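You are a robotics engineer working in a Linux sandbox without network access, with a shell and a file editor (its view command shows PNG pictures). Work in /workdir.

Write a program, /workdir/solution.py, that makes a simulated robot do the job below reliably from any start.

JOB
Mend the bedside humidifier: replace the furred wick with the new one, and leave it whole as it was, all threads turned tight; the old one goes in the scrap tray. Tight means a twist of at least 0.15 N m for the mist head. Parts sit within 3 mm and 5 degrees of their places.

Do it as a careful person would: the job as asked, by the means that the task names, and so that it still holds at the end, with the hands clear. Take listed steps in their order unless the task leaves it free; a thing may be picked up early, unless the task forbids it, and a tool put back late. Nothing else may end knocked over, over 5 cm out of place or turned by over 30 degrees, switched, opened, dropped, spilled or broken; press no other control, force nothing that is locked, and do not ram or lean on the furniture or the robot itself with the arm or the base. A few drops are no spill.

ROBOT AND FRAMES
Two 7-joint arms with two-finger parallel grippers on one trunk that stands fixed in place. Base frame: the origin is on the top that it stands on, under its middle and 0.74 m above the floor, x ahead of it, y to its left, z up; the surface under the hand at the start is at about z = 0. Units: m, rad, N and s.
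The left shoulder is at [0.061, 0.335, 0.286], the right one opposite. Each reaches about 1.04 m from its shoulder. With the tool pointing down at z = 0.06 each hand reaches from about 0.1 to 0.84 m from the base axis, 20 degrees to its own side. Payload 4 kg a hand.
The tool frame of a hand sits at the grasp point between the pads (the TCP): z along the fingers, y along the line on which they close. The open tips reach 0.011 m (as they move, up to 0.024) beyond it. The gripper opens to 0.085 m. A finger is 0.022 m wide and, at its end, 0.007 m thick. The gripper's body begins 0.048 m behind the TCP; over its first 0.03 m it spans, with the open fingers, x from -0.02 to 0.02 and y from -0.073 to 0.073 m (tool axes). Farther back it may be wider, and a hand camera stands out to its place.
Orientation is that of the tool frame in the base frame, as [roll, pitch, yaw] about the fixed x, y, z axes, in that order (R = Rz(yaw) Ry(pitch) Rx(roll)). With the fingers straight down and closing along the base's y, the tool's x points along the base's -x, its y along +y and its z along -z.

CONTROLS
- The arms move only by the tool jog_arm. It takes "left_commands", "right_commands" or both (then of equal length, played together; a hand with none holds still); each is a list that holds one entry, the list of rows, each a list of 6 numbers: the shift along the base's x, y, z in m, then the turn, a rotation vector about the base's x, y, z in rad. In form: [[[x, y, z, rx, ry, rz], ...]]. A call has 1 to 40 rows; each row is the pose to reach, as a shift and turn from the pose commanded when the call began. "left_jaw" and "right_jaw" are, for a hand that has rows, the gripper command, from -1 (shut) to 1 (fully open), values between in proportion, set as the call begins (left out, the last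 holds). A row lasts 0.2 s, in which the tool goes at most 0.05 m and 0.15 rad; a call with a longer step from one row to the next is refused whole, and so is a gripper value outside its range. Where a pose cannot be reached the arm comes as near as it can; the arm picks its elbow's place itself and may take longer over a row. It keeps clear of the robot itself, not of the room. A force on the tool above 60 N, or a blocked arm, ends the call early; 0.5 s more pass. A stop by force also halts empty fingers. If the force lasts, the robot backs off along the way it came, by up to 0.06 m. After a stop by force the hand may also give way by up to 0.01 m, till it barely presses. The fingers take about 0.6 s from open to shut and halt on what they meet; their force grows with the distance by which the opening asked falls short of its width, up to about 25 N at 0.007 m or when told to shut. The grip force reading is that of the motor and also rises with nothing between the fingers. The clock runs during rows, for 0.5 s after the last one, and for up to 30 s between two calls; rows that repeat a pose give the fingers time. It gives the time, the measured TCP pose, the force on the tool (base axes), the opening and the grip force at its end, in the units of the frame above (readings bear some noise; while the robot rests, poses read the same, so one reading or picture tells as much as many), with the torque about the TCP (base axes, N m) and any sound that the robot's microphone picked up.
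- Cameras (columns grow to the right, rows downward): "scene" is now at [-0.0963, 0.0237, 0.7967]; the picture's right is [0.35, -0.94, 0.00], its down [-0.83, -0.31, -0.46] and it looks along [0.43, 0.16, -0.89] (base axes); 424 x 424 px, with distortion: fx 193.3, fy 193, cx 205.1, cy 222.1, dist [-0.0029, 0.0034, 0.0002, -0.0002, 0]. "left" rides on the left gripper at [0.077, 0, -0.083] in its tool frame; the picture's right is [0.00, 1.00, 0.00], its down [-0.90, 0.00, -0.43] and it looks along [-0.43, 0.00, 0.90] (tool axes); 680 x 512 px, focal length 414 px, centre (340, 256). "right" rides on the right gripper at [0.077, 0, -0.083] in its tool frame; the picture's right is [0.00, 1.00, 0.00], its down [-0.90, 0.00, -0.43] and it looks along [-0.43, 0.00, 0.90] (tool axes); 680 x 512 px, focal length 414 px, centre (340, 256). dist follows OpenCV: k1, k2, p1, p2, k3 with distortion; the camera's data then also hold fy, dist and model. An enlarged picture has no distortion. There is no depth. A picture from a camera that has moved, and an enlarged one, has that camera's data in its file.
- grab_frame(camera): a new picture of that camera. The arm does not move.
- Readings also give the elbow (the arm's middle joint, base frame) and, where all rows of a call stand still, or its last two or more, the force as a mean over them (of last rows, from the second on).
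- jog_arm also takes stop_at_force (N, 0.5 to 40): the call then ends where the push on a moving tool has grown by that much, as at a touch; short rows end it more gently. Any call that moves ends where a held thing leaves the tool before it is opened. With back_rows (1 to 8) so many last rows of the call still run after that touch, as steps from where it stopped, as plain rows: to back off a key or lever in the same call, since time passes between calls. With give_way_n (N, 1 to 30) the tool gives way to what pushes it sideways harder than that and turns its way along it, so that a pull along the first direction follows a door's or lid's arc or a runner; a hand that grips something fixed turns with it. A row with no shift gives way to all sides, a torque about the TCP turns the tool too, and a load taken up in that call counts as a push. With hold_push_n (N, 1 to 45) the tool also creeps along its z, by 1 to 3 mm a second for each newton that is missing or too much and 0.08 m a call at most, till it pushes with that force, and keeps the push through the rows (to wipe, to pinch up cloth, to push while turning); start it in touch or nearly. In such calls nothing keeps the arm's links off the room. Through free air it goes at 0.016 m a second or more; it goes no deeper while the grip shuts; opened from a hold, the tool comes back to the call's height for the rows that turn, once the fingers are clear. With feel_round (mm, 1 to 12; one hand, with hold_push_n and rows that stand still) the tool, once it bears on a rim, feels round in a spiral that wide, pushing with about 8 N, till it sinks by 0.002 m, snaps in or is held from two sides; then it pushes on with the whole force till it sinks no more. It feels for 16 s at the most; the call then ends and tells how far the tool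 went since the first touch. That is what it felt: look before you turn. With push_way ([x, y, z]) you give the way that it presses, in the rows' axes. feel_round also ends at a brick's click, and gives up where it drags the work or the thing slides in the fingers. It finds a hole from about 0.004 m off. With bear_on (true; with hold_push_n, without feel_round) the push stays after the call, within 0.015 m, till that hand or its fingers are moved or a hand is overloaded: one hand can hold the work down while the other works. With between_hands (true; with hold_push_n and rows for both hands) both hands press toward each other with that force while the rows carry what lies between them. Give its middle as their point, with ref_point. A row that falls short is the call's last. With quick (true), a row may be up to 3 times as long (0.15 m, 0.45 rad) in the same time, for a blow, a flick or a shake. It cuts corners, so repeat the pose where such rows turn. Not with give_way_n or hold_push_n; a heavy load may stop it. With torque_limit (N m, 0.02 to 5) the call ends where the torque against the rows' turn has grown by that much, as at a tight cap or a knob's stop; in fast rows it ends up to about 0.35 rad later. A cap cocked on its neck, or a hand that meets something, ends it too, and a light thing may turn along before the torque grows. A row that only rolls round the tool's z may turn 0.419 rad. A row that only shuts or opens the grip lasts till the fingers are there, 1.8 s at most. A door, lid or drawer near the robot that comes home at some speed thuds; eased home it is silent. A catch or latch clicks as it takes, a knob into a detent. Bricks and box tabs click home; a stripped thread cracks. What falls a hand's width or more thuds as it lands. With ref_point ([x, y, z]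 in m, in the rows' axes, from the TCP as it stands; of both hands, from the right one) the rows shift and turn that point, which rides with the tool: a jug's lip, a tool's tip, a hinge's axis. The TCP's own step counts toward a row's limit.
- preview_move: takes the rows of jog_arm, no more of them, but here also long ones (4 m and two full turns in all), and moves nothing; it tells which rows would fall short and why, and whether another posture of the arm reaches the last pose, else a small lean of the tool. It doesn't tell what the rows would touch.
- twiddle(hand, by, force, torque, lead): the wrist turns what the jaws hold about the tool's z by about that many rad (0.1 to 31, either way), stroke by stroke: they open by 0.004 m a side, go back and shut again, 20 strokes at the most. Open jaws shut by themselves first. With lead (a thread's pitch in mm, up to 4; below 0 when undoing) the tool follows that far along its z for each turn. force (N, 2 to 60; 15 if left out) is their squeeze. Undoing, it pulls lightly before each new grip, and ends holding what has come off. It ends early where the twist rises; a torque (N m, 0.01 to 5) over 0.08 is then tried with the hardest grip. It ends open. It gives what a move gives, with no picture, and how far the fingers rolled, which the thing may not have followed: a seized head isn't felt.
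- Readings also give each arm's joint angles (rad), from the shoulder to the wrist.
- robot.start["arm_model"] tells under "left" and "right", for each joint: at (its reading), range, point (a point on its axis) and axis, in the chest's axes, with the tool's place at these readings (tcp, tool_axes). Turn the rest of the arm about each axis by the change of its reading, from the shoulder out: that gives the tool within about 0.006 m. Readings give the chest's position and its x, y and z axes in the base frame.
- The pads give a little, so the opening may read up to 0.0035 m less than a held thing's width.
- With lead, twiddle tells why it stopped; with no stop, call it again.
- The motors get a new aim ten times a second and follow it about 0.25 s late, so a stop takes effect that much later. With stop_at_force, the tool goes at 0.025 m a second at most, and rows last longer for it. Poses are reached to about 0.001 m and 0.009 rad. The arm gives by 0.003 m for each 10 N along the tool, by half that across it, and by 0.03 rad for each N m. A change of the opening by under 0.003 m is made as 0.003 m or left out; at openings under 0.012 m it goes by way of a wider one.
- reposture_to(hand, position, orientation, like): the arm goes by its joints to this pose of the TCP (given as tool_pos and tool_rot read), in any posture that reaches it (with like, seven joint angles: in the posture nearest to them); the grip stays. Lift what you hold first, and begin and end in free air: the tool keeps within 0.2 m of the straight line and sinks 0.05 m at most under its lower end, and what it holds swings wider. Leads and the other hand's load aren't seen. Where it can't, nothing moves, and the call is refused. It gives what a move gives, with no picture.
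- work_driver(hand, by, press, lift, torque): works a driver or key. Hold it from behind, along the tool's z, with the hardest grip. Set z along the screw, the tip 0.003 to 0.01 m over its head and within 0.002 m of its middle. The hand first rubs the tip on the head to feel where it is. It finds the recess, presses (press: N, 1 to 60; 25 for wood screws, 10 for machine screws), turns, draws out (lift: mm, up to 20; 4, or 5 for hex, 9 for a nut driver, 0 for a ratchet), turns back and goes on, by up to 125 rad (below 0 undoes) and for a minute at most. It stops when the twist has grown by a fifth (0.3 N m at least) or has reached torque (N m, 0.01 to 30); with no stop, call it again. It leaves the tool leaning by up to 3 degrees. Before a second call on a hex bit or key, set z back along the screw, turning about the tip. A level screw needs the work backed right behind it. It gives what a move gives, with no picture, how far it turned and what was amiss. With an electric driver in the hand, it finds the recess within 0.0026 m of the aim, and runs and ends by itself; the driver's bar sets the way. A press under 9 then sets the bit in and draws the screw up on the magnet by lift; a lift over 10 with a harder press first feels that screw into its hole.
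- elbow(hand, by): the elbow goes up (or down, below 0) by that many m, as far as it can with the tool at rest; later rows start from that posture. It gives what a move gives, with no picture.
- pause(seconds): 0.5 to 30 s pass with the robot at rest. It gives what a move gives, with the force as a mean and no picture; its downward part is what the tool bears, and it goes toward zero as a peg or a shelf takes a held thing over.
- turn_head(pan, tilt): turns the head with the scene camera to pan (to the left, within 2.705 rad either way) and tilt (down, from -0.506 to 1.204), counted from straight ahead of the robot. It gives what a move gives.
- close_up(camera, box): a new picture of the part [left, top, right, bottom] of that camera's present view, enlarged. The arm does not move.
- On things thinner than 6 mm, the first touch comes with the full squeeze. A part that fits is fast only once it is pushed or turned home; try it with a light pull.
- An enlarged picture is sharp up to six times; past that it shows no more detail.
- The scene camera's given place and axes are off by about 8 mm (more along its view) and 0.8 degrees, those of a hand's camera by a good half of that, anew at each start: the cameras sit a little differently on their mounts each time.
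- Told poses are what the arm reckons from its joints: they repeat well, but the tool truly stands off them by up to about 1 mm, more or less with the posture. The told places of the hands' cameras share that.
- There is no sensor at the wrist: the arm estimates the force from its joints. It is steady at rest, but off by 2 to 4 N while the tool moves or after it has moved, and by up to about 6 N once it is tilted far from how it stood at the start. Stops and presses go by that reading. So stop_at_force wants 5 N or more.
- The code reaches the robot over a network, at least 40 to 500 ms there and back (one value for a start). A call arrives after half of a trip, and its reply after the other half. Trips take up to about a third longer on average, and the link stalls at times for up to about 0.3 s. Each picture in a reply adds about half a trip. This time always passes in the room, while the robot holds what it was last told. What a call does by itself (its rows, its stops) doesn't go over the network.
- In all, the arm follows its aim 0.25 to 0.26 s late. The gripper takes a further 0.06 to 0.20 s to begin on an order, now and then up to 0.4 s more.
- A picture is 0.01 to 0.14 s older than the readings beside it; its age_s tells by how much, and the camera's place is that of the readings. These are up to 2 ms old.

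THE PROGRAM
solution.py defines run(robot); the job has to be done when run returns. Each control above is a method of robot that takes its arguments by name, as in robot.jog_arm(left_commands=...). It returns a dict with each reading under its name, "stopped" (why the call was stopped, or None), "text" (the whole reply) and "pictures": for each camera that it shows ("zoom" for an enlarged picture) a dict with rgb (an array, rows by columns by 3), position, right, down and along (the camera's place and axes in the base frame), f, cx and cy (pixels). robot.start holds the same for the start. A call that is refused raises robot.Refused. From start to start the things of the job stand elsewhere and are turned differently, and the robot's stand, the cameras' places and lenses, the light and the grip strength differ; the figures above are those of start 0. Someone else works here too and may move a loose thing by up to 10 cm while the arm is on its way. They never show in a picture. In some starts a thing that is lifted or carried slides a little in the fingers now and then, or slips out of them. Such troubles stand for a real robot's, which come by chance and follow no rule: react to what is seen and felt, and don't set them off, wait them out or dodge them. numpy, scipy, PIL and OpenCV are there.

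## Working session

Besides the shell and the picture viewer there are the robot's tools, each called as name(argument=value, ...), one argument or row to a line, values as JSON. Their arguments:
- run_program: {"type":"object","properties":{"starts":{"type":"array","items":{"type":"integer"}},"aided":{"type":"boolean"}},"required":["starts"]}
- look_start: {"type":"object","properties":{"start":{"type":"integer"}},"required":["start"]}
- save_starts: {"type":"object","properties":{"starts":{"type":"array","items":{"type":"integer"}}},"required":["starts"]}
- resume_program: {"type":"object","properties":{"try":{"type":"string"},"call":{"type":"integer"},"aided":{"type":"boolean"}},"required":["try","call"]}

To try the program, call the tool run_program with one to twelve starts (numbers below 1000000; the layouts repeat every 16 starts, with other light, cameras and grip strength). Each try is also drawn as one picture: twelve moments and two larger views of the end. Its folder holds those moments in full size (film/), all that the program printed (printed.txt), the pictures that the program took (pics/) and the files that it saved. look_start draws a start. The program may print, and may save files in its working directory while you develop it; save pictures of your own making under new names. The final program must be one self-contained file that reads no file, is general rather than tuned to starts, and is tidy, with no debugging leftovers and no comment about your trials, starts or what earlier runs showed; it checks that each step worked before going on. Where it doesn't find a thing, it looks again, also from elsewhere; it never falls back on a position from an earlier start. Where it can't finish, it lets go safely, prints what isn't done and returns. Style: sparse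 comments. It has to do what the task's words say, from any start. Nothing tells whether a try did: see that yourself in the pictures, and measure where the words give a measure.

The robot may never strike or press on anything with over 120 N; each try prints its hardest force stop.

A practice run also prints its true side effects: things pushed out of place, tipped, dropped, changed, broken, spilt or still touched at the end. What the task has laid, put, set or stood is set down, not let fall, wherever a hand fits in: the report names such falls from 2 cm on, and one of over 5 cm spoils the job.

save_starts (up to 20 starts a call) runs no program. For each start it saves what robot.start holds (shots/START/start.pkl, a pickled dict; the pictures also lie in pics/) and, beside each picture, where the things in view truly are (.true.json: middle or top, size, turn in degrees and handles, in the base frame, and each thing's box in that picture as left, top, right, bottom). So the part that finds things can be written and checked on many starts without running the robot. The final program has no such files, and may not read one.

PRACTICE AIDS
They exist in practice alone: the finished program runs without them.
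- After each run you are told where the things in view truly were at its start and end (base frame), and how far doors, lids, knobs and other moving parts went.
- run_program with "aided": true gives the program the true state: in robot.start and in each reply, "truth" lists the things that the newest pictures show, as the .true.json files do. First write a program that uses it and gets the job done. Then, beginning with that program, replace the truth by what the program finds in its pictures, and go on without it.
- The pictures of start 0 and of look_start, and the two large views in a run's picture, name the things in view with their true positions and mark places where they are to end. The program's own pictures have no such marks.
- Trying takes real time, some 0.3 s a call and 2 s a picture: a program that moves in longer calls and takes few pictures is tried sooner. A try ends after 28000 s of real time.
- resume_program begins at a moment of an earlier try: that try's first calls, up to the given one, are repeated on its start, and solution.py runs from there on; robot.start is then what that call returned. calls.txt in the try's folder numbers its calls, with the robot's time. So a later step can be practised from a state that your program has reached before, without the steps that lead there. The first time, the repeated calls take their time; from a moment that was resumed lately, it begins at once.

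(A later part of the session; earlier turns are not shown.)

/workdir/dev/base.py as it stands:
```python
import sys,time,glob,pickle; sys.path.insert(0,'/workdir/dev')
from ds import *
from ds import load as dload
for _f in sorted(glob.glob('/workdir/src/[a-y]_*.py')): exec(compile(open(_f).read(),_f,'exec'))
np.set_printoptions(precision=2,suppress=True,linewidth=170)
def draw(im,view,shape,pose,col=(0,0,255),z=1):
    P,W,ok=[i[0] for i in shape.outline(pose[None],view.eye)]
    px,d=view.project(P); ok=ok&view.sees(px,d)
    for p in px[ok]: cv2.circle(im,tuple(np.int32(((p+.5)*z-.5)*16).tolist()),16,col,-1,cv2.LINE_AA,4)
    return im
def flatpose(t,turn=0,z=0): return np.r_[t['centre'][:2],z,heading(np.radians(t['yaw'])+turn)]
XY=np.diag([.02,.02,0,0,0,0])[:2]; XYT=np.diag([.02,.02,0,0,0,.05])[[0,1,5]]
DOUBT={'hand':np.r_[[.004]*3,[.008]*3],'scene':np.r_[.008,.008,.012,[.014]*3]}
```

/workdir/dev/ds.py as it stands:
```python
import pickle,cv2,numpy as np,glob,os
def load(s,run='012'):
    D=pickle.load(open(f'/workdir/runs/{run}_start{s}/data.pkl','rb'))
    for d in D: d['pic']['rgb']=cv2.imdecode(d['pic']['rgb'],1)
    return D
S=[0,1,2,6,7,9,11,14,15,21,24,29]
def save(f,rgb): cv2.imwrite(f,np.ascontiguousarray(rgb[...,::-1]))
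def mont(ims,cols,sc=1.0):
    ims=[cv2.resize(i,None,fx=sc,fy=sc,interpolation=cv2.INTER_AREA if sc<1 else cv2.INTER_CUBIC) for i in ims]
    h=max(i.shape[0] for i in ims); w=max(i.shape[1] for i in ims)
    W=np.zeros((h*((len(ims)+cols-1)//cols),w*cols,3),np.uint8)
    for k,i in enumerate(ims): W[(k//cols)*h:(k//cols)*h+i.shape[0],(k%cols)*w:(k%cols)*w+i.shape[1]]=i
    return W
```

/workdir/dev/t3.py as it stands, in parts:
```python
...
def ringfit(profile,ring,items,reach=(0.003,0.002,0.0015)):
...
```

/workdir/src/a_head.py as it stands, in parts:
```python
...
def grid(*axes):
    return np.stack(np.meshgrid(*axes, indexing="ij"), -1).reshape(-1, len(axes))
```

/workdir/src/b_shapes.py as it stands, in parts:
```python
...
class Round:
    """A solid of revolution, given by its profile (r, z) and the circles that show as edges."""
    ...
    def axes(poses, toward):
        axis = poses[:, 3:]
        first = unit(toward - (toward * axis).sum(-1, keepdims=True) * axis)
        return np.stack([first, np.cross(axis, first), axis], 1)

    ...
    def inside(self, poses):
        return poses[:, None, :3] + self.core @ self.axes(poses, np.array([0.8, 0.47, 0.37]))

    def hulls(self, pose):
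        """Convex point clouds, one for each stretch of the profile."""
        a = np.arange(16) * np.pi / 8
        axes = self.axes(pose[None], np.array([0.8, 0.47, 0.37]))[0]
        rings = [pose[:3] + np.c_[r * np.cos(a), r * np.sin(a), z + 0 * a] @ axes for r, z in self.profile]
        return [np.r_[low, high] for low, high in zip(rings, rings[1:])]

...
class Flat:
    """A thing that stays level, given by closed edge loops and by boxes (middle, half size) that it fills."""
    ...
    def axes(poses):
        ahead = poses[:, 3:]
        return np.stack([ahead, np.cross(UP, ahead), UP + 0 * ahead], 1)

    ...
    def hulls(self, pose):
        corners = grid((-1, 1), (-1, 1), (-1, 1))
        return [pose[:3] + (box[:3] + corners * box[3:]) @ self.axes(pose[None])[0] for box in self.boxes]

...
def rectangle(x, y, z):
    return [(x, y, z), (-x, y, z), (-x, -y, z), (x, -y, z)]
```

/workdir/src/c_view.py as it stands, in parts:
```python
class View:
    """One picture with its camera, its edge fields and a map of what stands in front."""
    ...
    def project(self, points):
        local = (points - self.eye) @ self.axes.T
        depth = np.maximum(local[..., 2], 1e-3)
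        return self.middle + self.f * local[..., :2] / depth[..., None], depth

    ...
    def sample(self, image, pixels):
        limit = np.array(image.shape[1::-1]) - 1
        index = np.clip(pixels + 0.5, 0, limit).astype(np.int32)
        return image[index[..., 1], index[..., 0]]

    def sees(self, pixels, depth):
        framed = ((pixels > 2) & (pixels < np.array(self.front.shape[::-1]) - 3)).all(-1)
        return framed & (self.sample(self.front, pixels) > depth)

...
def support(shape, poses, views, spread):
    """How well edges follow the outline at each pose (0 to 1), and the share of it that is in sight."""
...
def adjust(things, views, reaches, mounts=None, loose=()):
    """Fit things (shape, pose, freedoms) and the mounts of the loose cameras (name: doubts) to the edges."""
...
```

View /workdir/v/a.png

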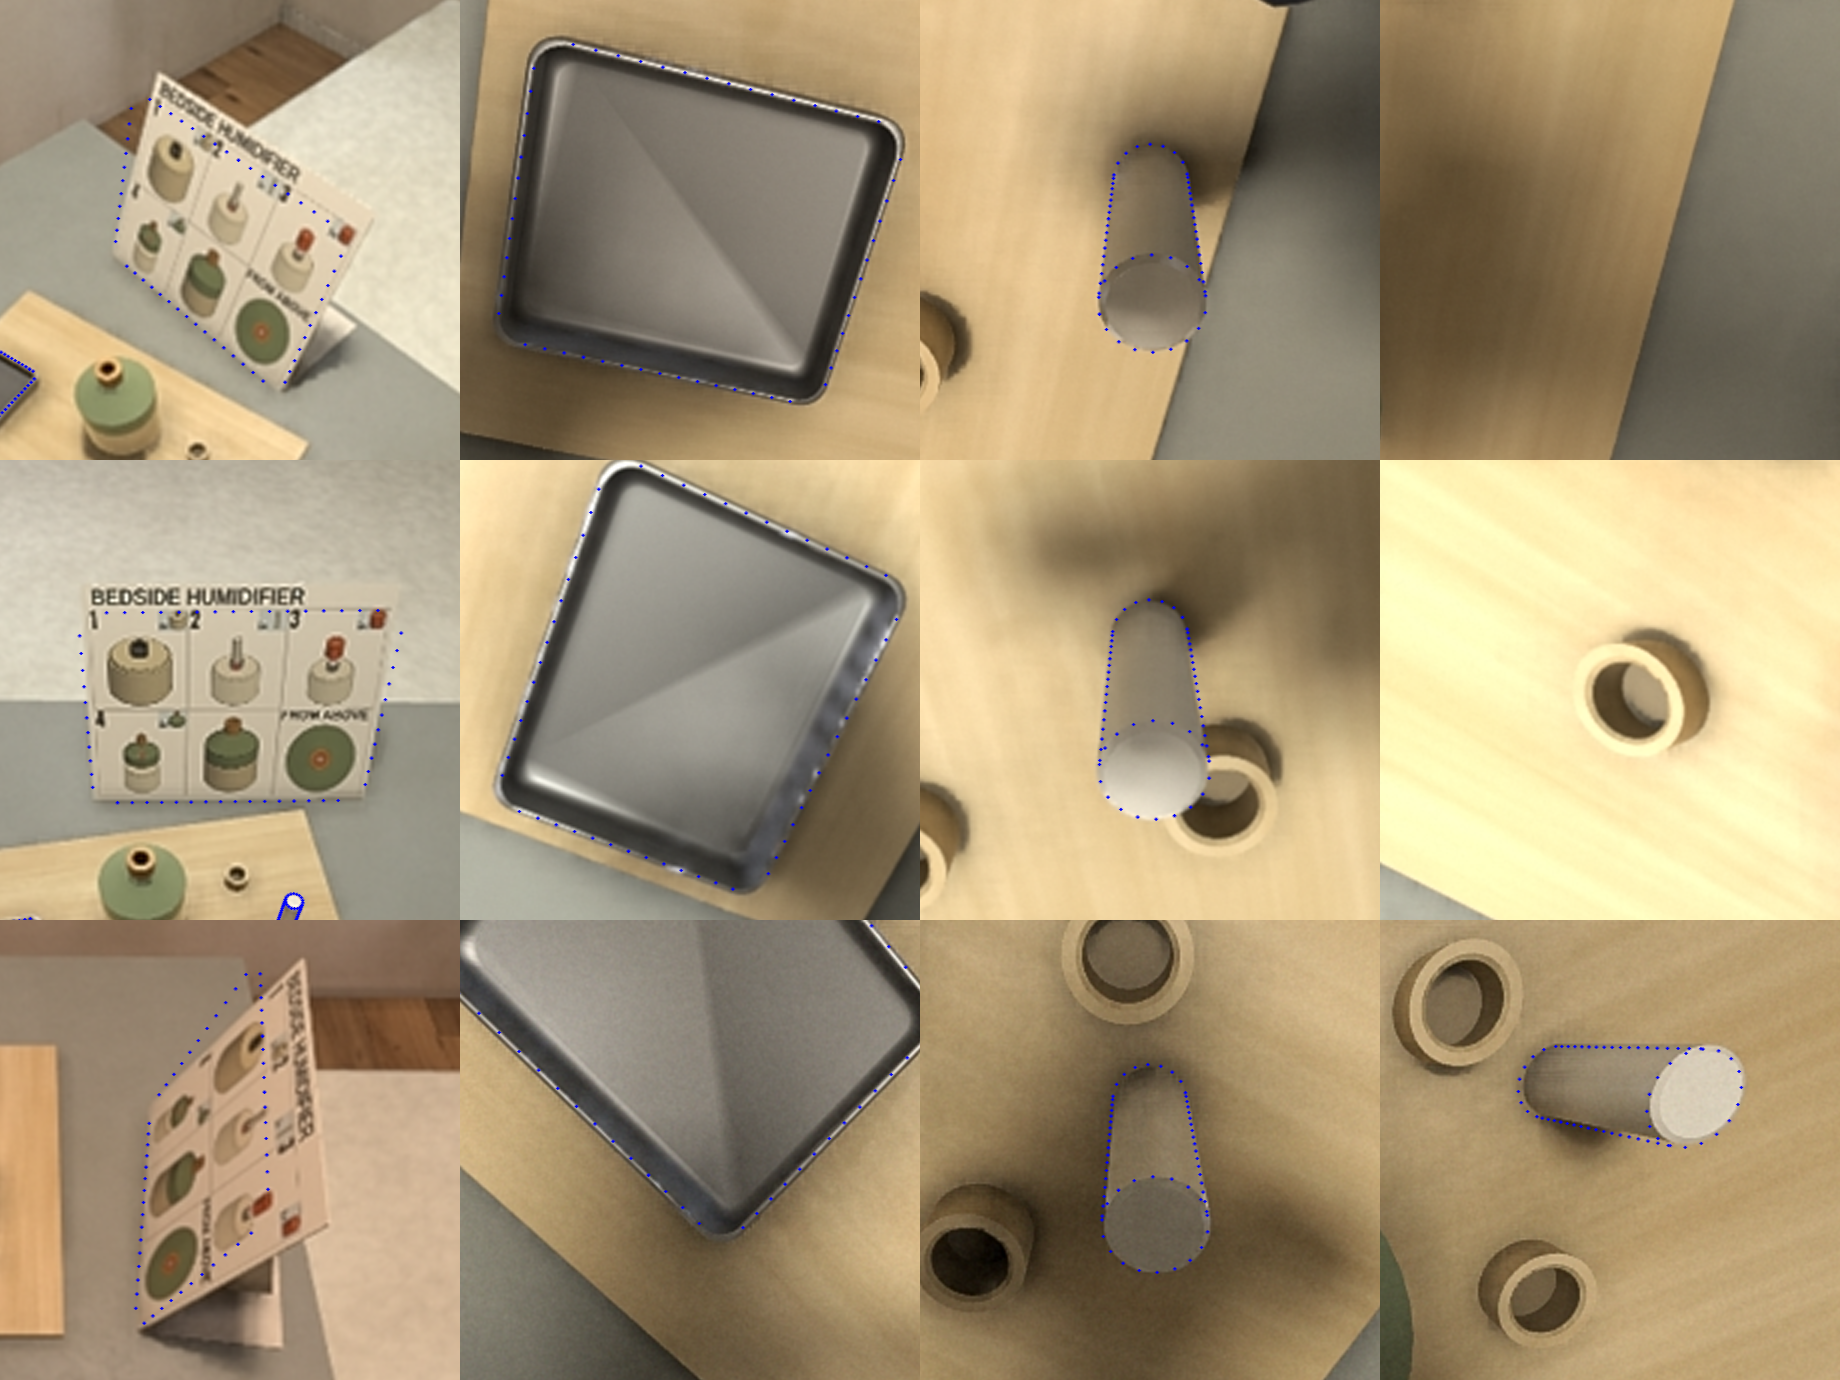

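```bash
cd /workdir; cat > dev/t5.py <<'E'
from base import *
from t3 import ringfit
C=pickle.load(open('dev/cal.pkl','rb')); it=[]; wi=[]; ti=[]
for s in S:
    D=load(s); c=C[s]; T=D[-1]['truth']
    it.append((flatpose(D[1]['truth']['humidifier leaflet']),View('scene',D[1]['pic'],c['mounts']['scene'])))
    V=[View('hand',d['pic'],c['mounts']['hand']) for d in D[3:]]
    if s!=2:
        w=adjust([(NEW_WICK,np.r_[T['new wick']['centre'],UP],XY)],V,(0.003,0.002,0.001))[0]; wi+=[(w,v) for v in V]
        print(s,(w[:3]-T['new wick']['centre'])*1000,[round(float(support(NEW_WICK,w[None],[v],0.0005)[0][0]),2) for v in V])
best=[]
for y0 in np.arange(-.1,-.08,.003):
  for y1 in np.arange(0.03,0.11,0.004):
    L=Flat([[(0.21,y0,0.002),(-0.21,y0,0.002),(-0.21,y1,0.265),(0.21,y1,0.265)]],[(0,0,0,1,1,1)],0.02)
    best.append((np.mean([support(L,p[None],[v],0.002)[0][0] for p,v in it]),y0,y1))
print(np.array(sorted(best)[-4:])*100)
for r in WICK_PROFILE: ringfit(WICK_PROFILE,r,wi)
E
python3 dev/t5.py
cat > dev/t6.py <<'E'
from base import *
C=pickle.load(open('dev/cal.pkl','rb'))
def feat(l): return np.stack([l[...,0]-l[...,1],l[...,1]-l[...,2],l[...,1]],-1)
for s in S:
    D=load(s); c=C[s]; T=D[-1]['truth']; out=[]
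    for i in (2,3,6,11):
        cam='scene' if i<3 else 'hand'; v=View(cam,D[i]['pic'],c['mounts'][cam])
        P=c['board'][:3]+np.c_[grid(np.linspace(-.27,.27,20),np.linspace(-.14,.14,10)),np.full(200,.01)]@Flat.axes(c['board'][None])[0]
        px,d=v.project(P); ok=v.sees(px,d); b=np.median(feat(v.sample(v.log,px[ok])),0)
        def m(sh,p):
            px,d=v.project(sh.inside(p[None])[0]); ok=v.sees(px,d)
            return np.median(feat(v.sample(v.log,px[ok])),0)-b if ok.sum()>10 else np.full(3,np.nan)
        out.append(np.r_[b,m(HOOD,c['hood']),m(NEW_WICK,np.r_[T['new wick']['centre'],UP if s!=2 else (1,0,0)])])
    print(s,*[np.round(o*100).astype(int) if not np.isnan(o).any() else np.round(o[~np.isnan(o)]*100).astype(int) for o in (out[0],out[1],out[3])])
E
python3 dev/t6.py
```

```text
0 [-0.33 -2.21  0.  ] [0.83, 0.82, -0.03, 0.55, 0.0, 0.0, 0.0, 0.46, 0.53]
1 [-0.15 -0.68  0.  ] [0.78, 0.84, 0.83, 0.62, 0.41, 0.9, 0.13, 0.82, 0.85]
6 [-0.36  2.04  0.  ] [0.83, 0.86, 0.74, 0.53, 0.83, 0.83, 0.81, 0.47, 0.39]
7 [ 0.07 -0.1   0.  ] [0.76, 0.81, 0.18, 0.0, 0.0, 0.0, 0.0, 0.86, 0.68]
9 [-0.13 -0.92  0.  ] [0.74, 0.76, 0.68, 0.75, 0.53, 0.8, 0.07, 0.77, 0.63]
11 [-0.88 -0.55  0.  ] [0.85, 0.83, 0.85, 0.0, 0.67, 0.8, 0.83, 0.87, 0.89]
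14 [-0.97 -0.22  0.  ] [0.81, 0.79, 0.85, 0.84, 0.82, 0.79, 0.33, 0.77, 0.7]
15 [ 0.23 -0.7   0.  ] [0.81, 0.82, 0.78, 0.32, 0.0, 0.0, 0.0, 0.86, 0.89]
21 [1.05 0.41 0.  ] [0.83, 0.73, 0.88, 0.81, 0.85, 0.79, 0.01, 0.88, 0.85]
24 [ 0.11 -0.22  0.  ] [0.0, 0.1, 0.17, 0.0, 0.0, 0.0, 0.0, 0.73, 0.76]
29 [-0.08  0.04  0.  ] [0.81, 0.84, 0.86, 0.84, 0.77, 0.86, 0.04, 0.87, 0.79]
[[62.95 -9.1   4.6 ]
 [62.96 -9.4   4.6 ]
 [63.73 -9.1   5.  ]
 [64.11 -9.4   5.  ]]
  ring [ 10.75 -41.7 ] n 733 rms 0.22077045640089937
  ring [10.93 42.12] n 1257 rms 0.2137206333140911
0 [ 14  30 531 -18   4 -24  -5 -11 -37] [ 16  32 518 -18   3 -34  -4 -12 -13] [ 15  31 524  -4  -9 -55]
1 [  9  29 544 -14   5 -28   2  -2 -39] [  5  28 550 -11   3 -23   5  -7 -22] [ 10  30 537  -5  -3 -45   0  -6 -19]
2 [ 17  31 524 -18   4 -25  -8 -18  15] [ 14  30 519 -18   2 -30  -8 -20  24] [  14   29  529   -8  -13 -162   -8  -19   13]
6 [ 14  30 527 -18   5 -27  -4 -11 -40] [ 12  32 507 -18   1 -35  -2 -14 -25] [ 12  32 508  -2  -9 -38]
7 [ 13  28 524 -18   5 -27  -1  -5 -38] [ 10  28 537 -16   2 -19] [ 12  29 530  -4 -12 -40]
9 [ 10  27 522 -18   5 -25  -2  -5 -44] [ 14  30 499 -18   3 -34  -3 -10 -11] [ 14  30 507  -1  -6 -38]
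11 [ 11  23 526 -18   5 -26   0  -2 -48] [ 13  27 532 -18   3 -24] [ 13  27 501 -12   1 -31  -3  -9   8]
14 [ 25  37 510 -18   2 -24  -2  -6 -32] [ 15  30 517 -18   3 -23  -3  -8 -24] [ 15  33 498  -2  -7 -26]
15 [ 15  28 515 -18   2 -31  -1  -6 -44] [ 17  32 513 -18   2 -23  -1  -5 -24] [ 17  33 508  -3  -9 -25]
21 [ 11  24 519 -19   5 -25  -2  -7 -43] [ 12  24 520 -18   3 -24  -4 -13 -28] [ 12  26 515  -5 -13 -14]
24 [ 13  31 531 -17   5 -27  -2  -7 -33] [ 14  32 513 -18   3 -21] [ 15  31 516  -5 -11 -55]
29 [ 14  27 538 -17   5 -28   0  -3 -40] [ 15  29 527 -18   3 -23  -2  -8 -18] [ 16  31 512  -3  -7 -21]
```

```bash
cd /workdir; cat > src/d_models.py <<'E'

def turned(profile, marks=(), colour=None, painted=None):
    return Round(profile, list(profile) + list(marks), colour, painted)


def raised(points, by):
    return [(r, z + by) for r, z in points]


HOOD_PROFILE = [(0.056, -0.041), (0.056, -0.011), (0.017, 0.019), (0.017, 0.041)]
HOOD_MARKS = [(0.0107, 0.041)]
HEAD_PROFILE = [(0.022, -0.017), (0.022, 0.017)]
HEAD_MARKS = [(0.006, 0.017)]
WICK_PROFILE = [(0.011, -0.042), (0.011, 0.042)]
SEATS = {"hood": 0.109, "mist head": 0.095, "old wick": 0.065, "new wick": 0.065}
SHAPES = {"hood": turned(HOOD_PROFILE, HOOD_MARKS, "green", (-0.041, 0.012)),
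          "mist head": turned(HEAD_PROFILE, HEAD_MARKS + [(0.016, -0.017)], "red"),
          "old wick": turned(WICK_PROFILE, colour="brown"),
          "new wick": turned(WICK_PROFILE, colour="white")}
# What shows of a wick that sits in the neck.
STUBS = {name: Round([(0.011, 0.028), WICK_PROFILE[1]], WICK_PROFILE[1:], SHAPES[name].colour)
         for name in ("old wick", "new wick")}


def body_shape(top):
    """The body, from its foot, with the named part uppermost on it."""
    tank = [(0.056, 0.002), (0.056, 0.067)]
    shoulder = tank + [(0.052, 0.068), (0.052, 0.075), (0.016, 0.076)]
    neck = shoulder + [(0.016, 0.092)]
    edges = tank + [(0.051, 0.076)]
    if top == "hood":
        above = raised(HOOD_PROFILE, SEATS[top])
        return Round(tank[:1] + above, tank[:1] + above + raised(HOOD_MARKS, SEATS[top]), "green", (0.07, 0.12))
    if top == "mist head":
        above = raised(HEAD_PROFILE, SEATS[top])
        return Round(shoulder + above, edges + above + raised(HEAD_MARKS, SEATS[top]))
    if top:
        return Round(neck + [(0.011, 0.0921), (0.011, 0.107)], edges + neck[-2:] + [(0.011, 0.107)])
    return Round(neck, edges + neck[-2:] + [(0.0125, 0.092)])


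BODIES = {top: body_shape(top) for top in (None, *SHAPES)}
SOCKET = turned([(0.018, 0.0), (0.018, 0.022)], [(0.012, 0.022)])
BOARD = Flat([rectangle(0.28, 0.15, BOARD_TOP)], [(0, 0, 0.005, 0.28, 0.15, 0.005)], 0.025)
TRAY = Flat([rectangle(0.0635, 0.0535, 0.025)],
            [(0, 0, 0.002, 0.065, 0.055, 0.002)]
            + [(side * 0.0635, 0, 0.0125, 0.0015, 0.055, 0.0125) for side in (-1, 1)]
            + [(0, side * 0.0535, 0.0125, 0.065, 0.0015, 0.0125) for side in (-1, 1)], 0.008)
LEAFLET = Flat([[(0.21, -0.093, 0.002), (-0.21, -0.093, 0.002), (-0.21, 0.05, 0.265), (0.21, 0.05, 0.265)]],
               [(0, 0.002 + 0.0118 * i - 0.0045 * (i > 3) * (i - 3), 0.022 * (2 * i + 1), 0.21, 0.095 - 0.0118 * i - 0.0045 * (i > 3) * (i - 3), 0.022)
                for i in range(6)], 0.025)
MAST = Flat([rectangle(0.06, 0.05, 0.1)], [(0, 0, 0.06, 0.06, 0.055, 0.06), (-0.03, 0, 0.4, 0.04, 0.035, 0.3)], 0.1)


def fingertip(width):
    """How far the fingers reach beyond the tool's point at this opening."""
    return np.sqrt(0.057 ** 2 - (width / 2 - 0.0063) ** 2) - 0.033


def hand_boxes(width):
    """The hand as boxes (low corner, high corner) in the tool's axes; the fingers come first."""
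    tip, gap = fingertip(width), width / 2
    finger = [((-0.011, gap, tip - 0.038), (0.011, gap + 0.007, tip)),
              ((-0.008, gap + 0.007, tip - 0.04), (0.008, gap + 0.014, tip - 0.008)),
              ((-0.014, gap, tip - 0.06), (0.014, gap + 0.028, tip - 0.038)),
              ((-0.02, gap * 0.6, -0.078), (0.02, max(gap + 0.031, 0.063), tip - 0.056))]
    rest = [((-0.02, -0.04, -0.08), (0.02, 0.04, -0.048)), ((-0.038, -0.042, -0.24), (0.038, 0.042, -0.08)),
            ((0.035, -0.02, -0.11), (0.1, 0.02, -0.068)), ((0.03, -0.045, -0.165), (0.08, 0.045, -0.115)),
            ((-0.056, -0.018, -0.115), (-0.03, 0.018, -0.07)), ((-0.055, -0.055, -0.37), (0.055, 0.055, -0.24))]
    return np.r_[finger, np.array(finger) * [1, -1, 1], rest]


def hand_cloud(width):
    points = []
    for low, high in hand_boxes(width):
        step = 0.008 if high[2] > -0.02 else 0.022 if high[2] > -0.2 else 0.045
        share = grid(*(np.linspace(0, 1, int(np.ceil(abs(side) / step)) + 1) for side in high - low))
        points.append(low + share[((share == 0) | (share == 1)).any(1)] * (high - low))
    return np.concatenate(points)


def tool_axes(stances):
    """A stance is the tool's point, the bearing of its camera side, and its pitch (camera down is positive)."""
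    c, s = np.cos(stances[..., 3]), np.sin(stances[..., 3])
    cp, sp = np.cos(stances[..., 4]), np.sin(stances[..., 4])
    return np.stack([np.stack(row, -1) for row in ((c * cp, s * cp, -sp), (s, -c, 0 * c), (-c * sp, -s * sp, -cp))], -2)

E
cat > dev/t7.py <<'E'
from base import *
C=pickle.load(open('dev/cal.pkl','rb')); ims=[]
def boxes(im,v,H,col=(255,0,0)):
    for h in H:
        px,d=v.project(h)
        if d.min()>0.01: cv2.polylines(im,[cv2.convexHull(np.clip(px,-9999,9999).astype(np.int32))],True,col,1)
def handh(r,h):
    A=Rotation.from_euler('xyz',r[h+'_tool_rot']).as_matrix().T
    return [np.array(r[h+'_tool_pos'])+(lo+grid((0,1),(0,1),(0,1))*(hi-lo))@A for lo,hi in hand_boxes(r[h+'_width'])]
for s in (0,14):
    D=load(s); c=C[s]
    for i in (1,10):
        d=D[i]; cam='scene' if i<3 else 'hand'
        if i<3:
            d['pic']['rgb']=cv2.resize(d['pic']['rgb'],None,fx=2,fy=2)[100:700]
            for k in ('f','cx','cy'): d['pic'][k]*=2
            d['pic']['cy']-=100
        v=View(cam,d['pic'],c['mounts'][cam]); im=d['pic']['rgb'].copy()
        boxes(im,v,MAST.hulls(np.r_[0,0,0,1,0,0.])); boxes(im,v,LEAFLET.hulls(flatpose(d['truth']['humidifier leaflet'])),(0,0,255))
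        for h in('left','right'): boxes(im,v,handh(d['read'],h),(0,255,0))
        ims.append(im)
save('v/a.png',mont(ims,2)); print(len(hand_cloud(0.04)),LEAFLET.boxes*100)
E
python3 dev/t7.py
```

```text
816 [[ 0.    0.2   2.2  21.    9.5   2.2 ]
 [ 0.    1.38  6.6  21.    8.32  2.2 ]
 [ 0.    2.56 11.   21.    7.14  2.2 ]
 [ 0.    3.74 15.4  21.    5.96  2.2 ]
 [ 0.    4.47 19.8  21.    4.33  2.2 ]
 [ 0.    5.2  24.2  21.    2.7   2.2 ]]
```

View /workdir/v/a.png

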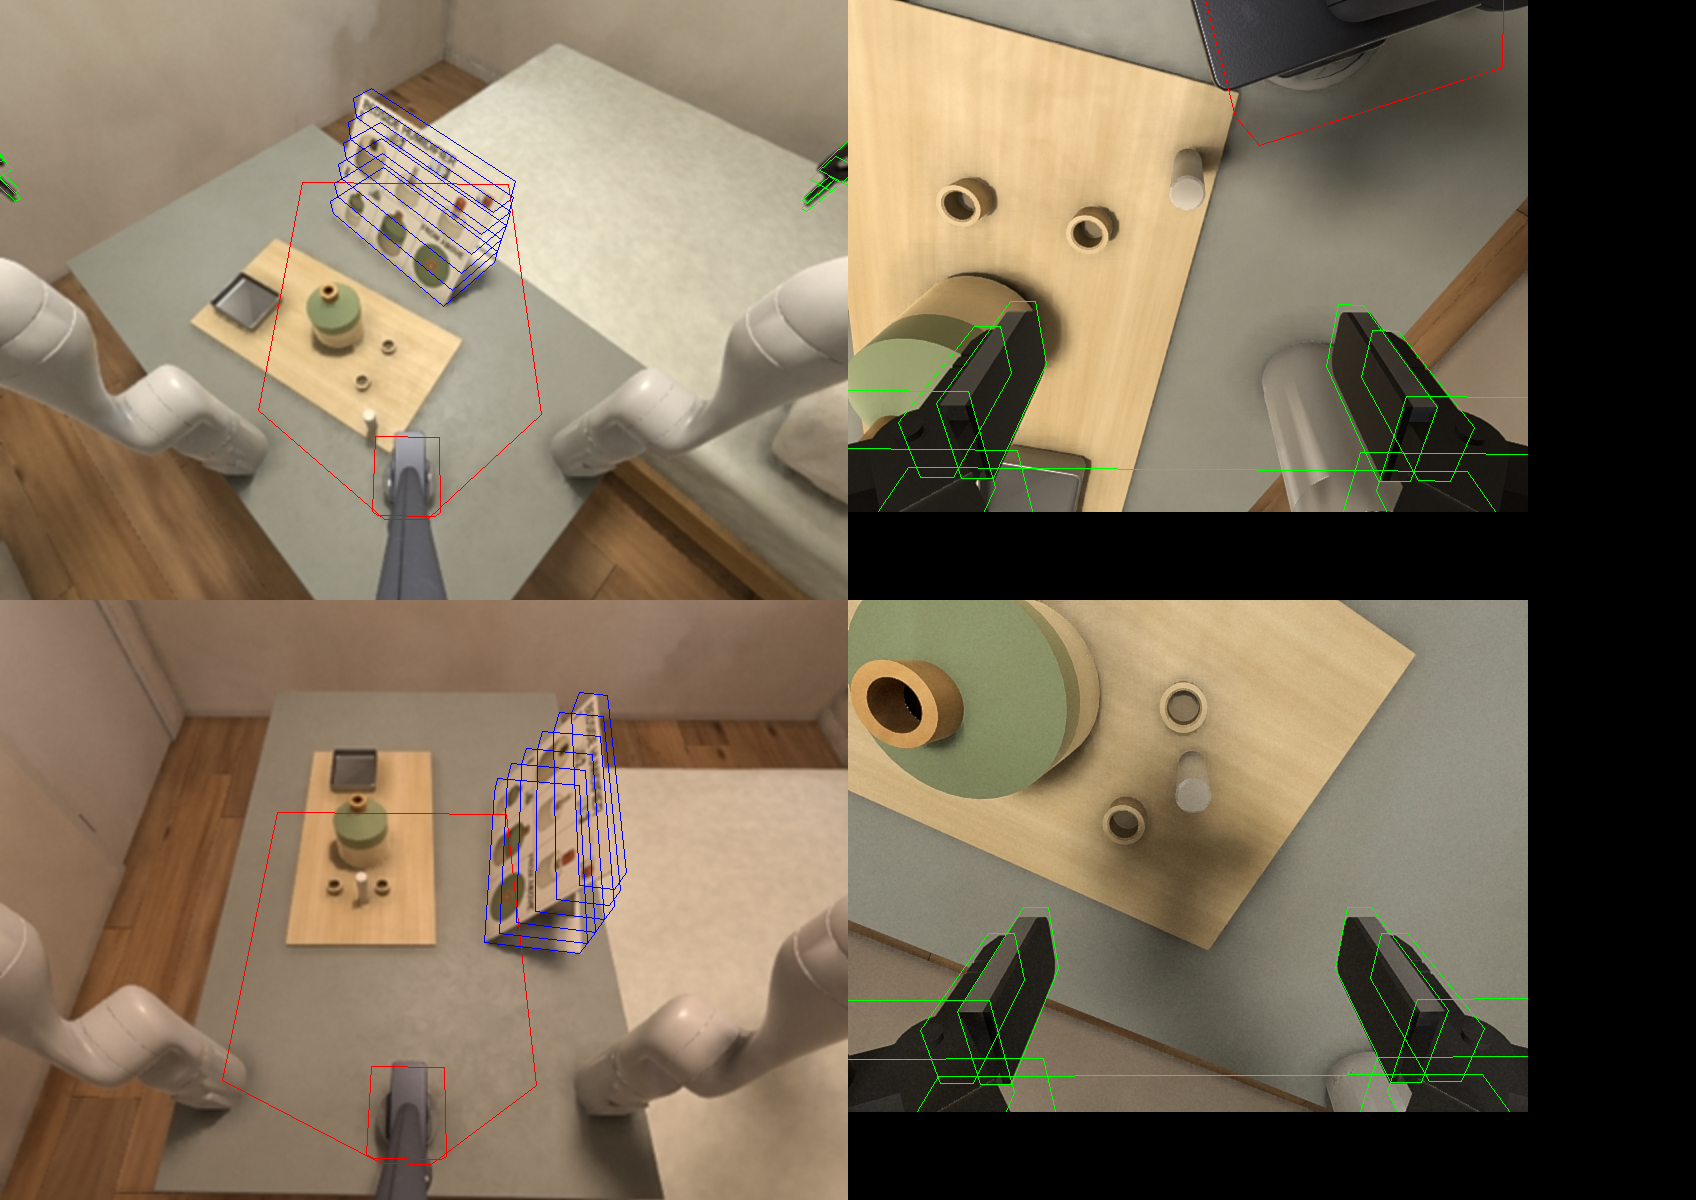

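```bash
cd /workdir; grep -h -i -E "roll|twidd|stroke" runs/0{06,07,08,11}_start*/printed.txt | cut -c1-420 | sed 's/p=\[[^]]*\] r=\[[^]]*\]//' | awk 'NR<=14'; grep -h -i -E "reach|short" runs/010_start2/printed.txt | cut -c1-400 | head -5; grep -h -A3 twiddle dev/e8.py | head -30
```

```text
tw t=69.3 right  F=[2.4, 0.5, -0.8] T=[-0.16, 0.16, -0.03] w=0.064 g=0.0 stop=None ['fingers rolled: -3.142', 'strokes: 2']
tw t=90.8 right  F=[2.4, -1.6, -0.2] T=[0.22, 0.03, -0.03] w=0.064 g=0.0 stop=None ['fingers rolled: -3.142', 'strokes: 2']
tw t=112.2 right  F=[2.5, 0.7, 0.9] T=[-0.09, 0.13, -0.1] w=0.064 g=0.0 stop=None ['fingers rolled: -3.142', 'strokes: 2']
tw t=133.7 right  F=[1.3, -0.8, -0.1] T=[0.0, 0.13, 0.07] w=0.064 g=0.1 stop=None ['fingers rolled: -3.142', 'strokes: 2']
tw t=155.1 right  F=[1.1, 1.5, -1.7] T=[-0.24, 0.06, 0.14] w=0.064 g=0.1 stop=None ['fingers rolled: -3.142', 'strokes: 2']
tw t=174.3 right  F=[1.8, -1.7, -3.4] T=[0.14, 0.37, -0.08] w=0.0424 g=22.4 stop=it has come off its thread and is still held ['fingers rolled: -3.142', 'strokes: 2', 'stopped: it has come off its thread and is still held']
tw t=206.0 right  F=[1.6, -1.1, -0.4] T=[0.19, 0.23, 0.02] w=0.064 g=0.0 stop=None ['fingers rolled: 6.283', 'strokes: 3']
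tw t=229.6 right  F=[0.5, -0.8, -0.7] T=[0.04, 0.13, 0.0] w=0.064 g=0.0 stop=None ['fingers rolled: 6.283', 'strokes: 3']
tw t=262.4 right  F=[1.2, -0.1, 0.4] T=[0.01, -0.04, 0.03] w=0.064 g=0.1 stop=None ['fingers rolled: 6.283', 'strokes: 3']
tw t=284.1 right  F=[0.2, -1.0, -0.5] T=[0.22, -0.19, 0.03] w=0.064 g=0.1 stop=the twist at the wrist rose to the torque asked for ['fingers rolled: 0.035', 'strokes: 2', 'stopped: the twist at the wrist rose to the torque asked for']
tw t=296.2 right  F=[2.8, 0.2, -1.6] T=[-0.1, 0.08, 0.05] w=0.064 g=0.0 stop=the twist at the wrist rose to the torque asked for ['fingers rolled: 0.035', 'strokes: 2', 'stopped: the twist at the wrist rose to the torque asked for']
tw t=302.5 right  F=[2.0, -1.6, -1.6] T=[0.29, 0.16, -0.01] w=0.064 g=0.1 stop=None ['fingers rolled: 0.506', 'strokes: 1']
tw t=249.7 right  F=[0.7, -1.8, 0.7] T=[0.19, -0.1, 0.0] w=0.064 g=0.0 ['fingers rolled: 17.977', 'strokes: 6']
tw t=120.8 p=[0.3267, -0.0482, 0.1218] F=[1.1, 1.8, -1.1] Tz=-0.07 w=0.0644 g=0.0 ['fingers rolled: -13.614', 'strokes: 5'] HELD mist head rel=[-0.2 -0.3 11.8] tilt=0 yaw=-53.0
PV right [[0.3, 0, 0.3], [0.3, 0, 0.12]] {'stopped': None, 'text': 'every row is in reach', 'every row is in reach': ''}
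PV right [[0.159, -0.233, 0.3], [0.159, -0.233, 0.03]] {'stopped': None, 'text': 'right hand would fall short: row 2 (row 2: joint 4 at its end (1 is at the shoulder); short by 0.141 m and 0.0 rad; no clear posture reaches the last pose from here; it does with the tool turned by [-0.524, 0.0, 0.0] rad about the base axes)', 'right hand would fall short': 'row 2 (row 2: joint 4 at its end (1 is at 
PV left [[0.3, 0.0, 0.35], [0.159, -0.233, 0.3], [0.159, -0.233, 0.03]] {'stopped': None, 'text': 'every row is in reach', 'every row is in reach': ''}
PV left [[0.8, 0.147, 0.3], [0.8, 0.147, 0.05]] {'stopped': None, 'text': 'left hand would fall short: row 1, 2 (row 1: joint 4, 6 at its end (1 is at the shoulder); short by 0.124 m and 0.0 rad; no clear posture reaches the last pose from here; it does with the tool turned by [0.0, -0.524, 0.0] rad about the base axes)', 'left hand would fall short': 'row 1, 2 (row 1: joint 4, 6 at its end (1 is 
PV left [[0.106, 0.075, 0.3], [0.106, 0.075, 0.1]] {'stopped': None, 'text': 'every row is in reach', 'every row is in reach': ''}
        r=b.note(robot.twiddle(hand=h,by=-25,lead=-2.0,force=20)); b.show(h,'tw'); b.tr('body','mist')
        carry(b.pos(h)+[0,0,0.04],step=0.01); b.pic(h); carry([*head_at,0.175],down(0)); lower(0.03)
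        n='furred wick'; print('--- fetch',n)
        c=P('humidifier body'); R=down(0,0.75)
--
        r=b.note(robot.twiddle(hand=h,by=25,lead=2.0,force=20,torque=0.2)); b.show(h,'tw'); b.tr('body','mist')
        b.grip(h,0); b.rows(h,[np.zeros(6)]*5,hold_push_n=8)
        for k in range(5):
            b.rows(h,[[0,0,0,0,0,-0.025*min(k,2)] for k in range(1,5)],hold_push_n=8); b.tr('body','mist')
```

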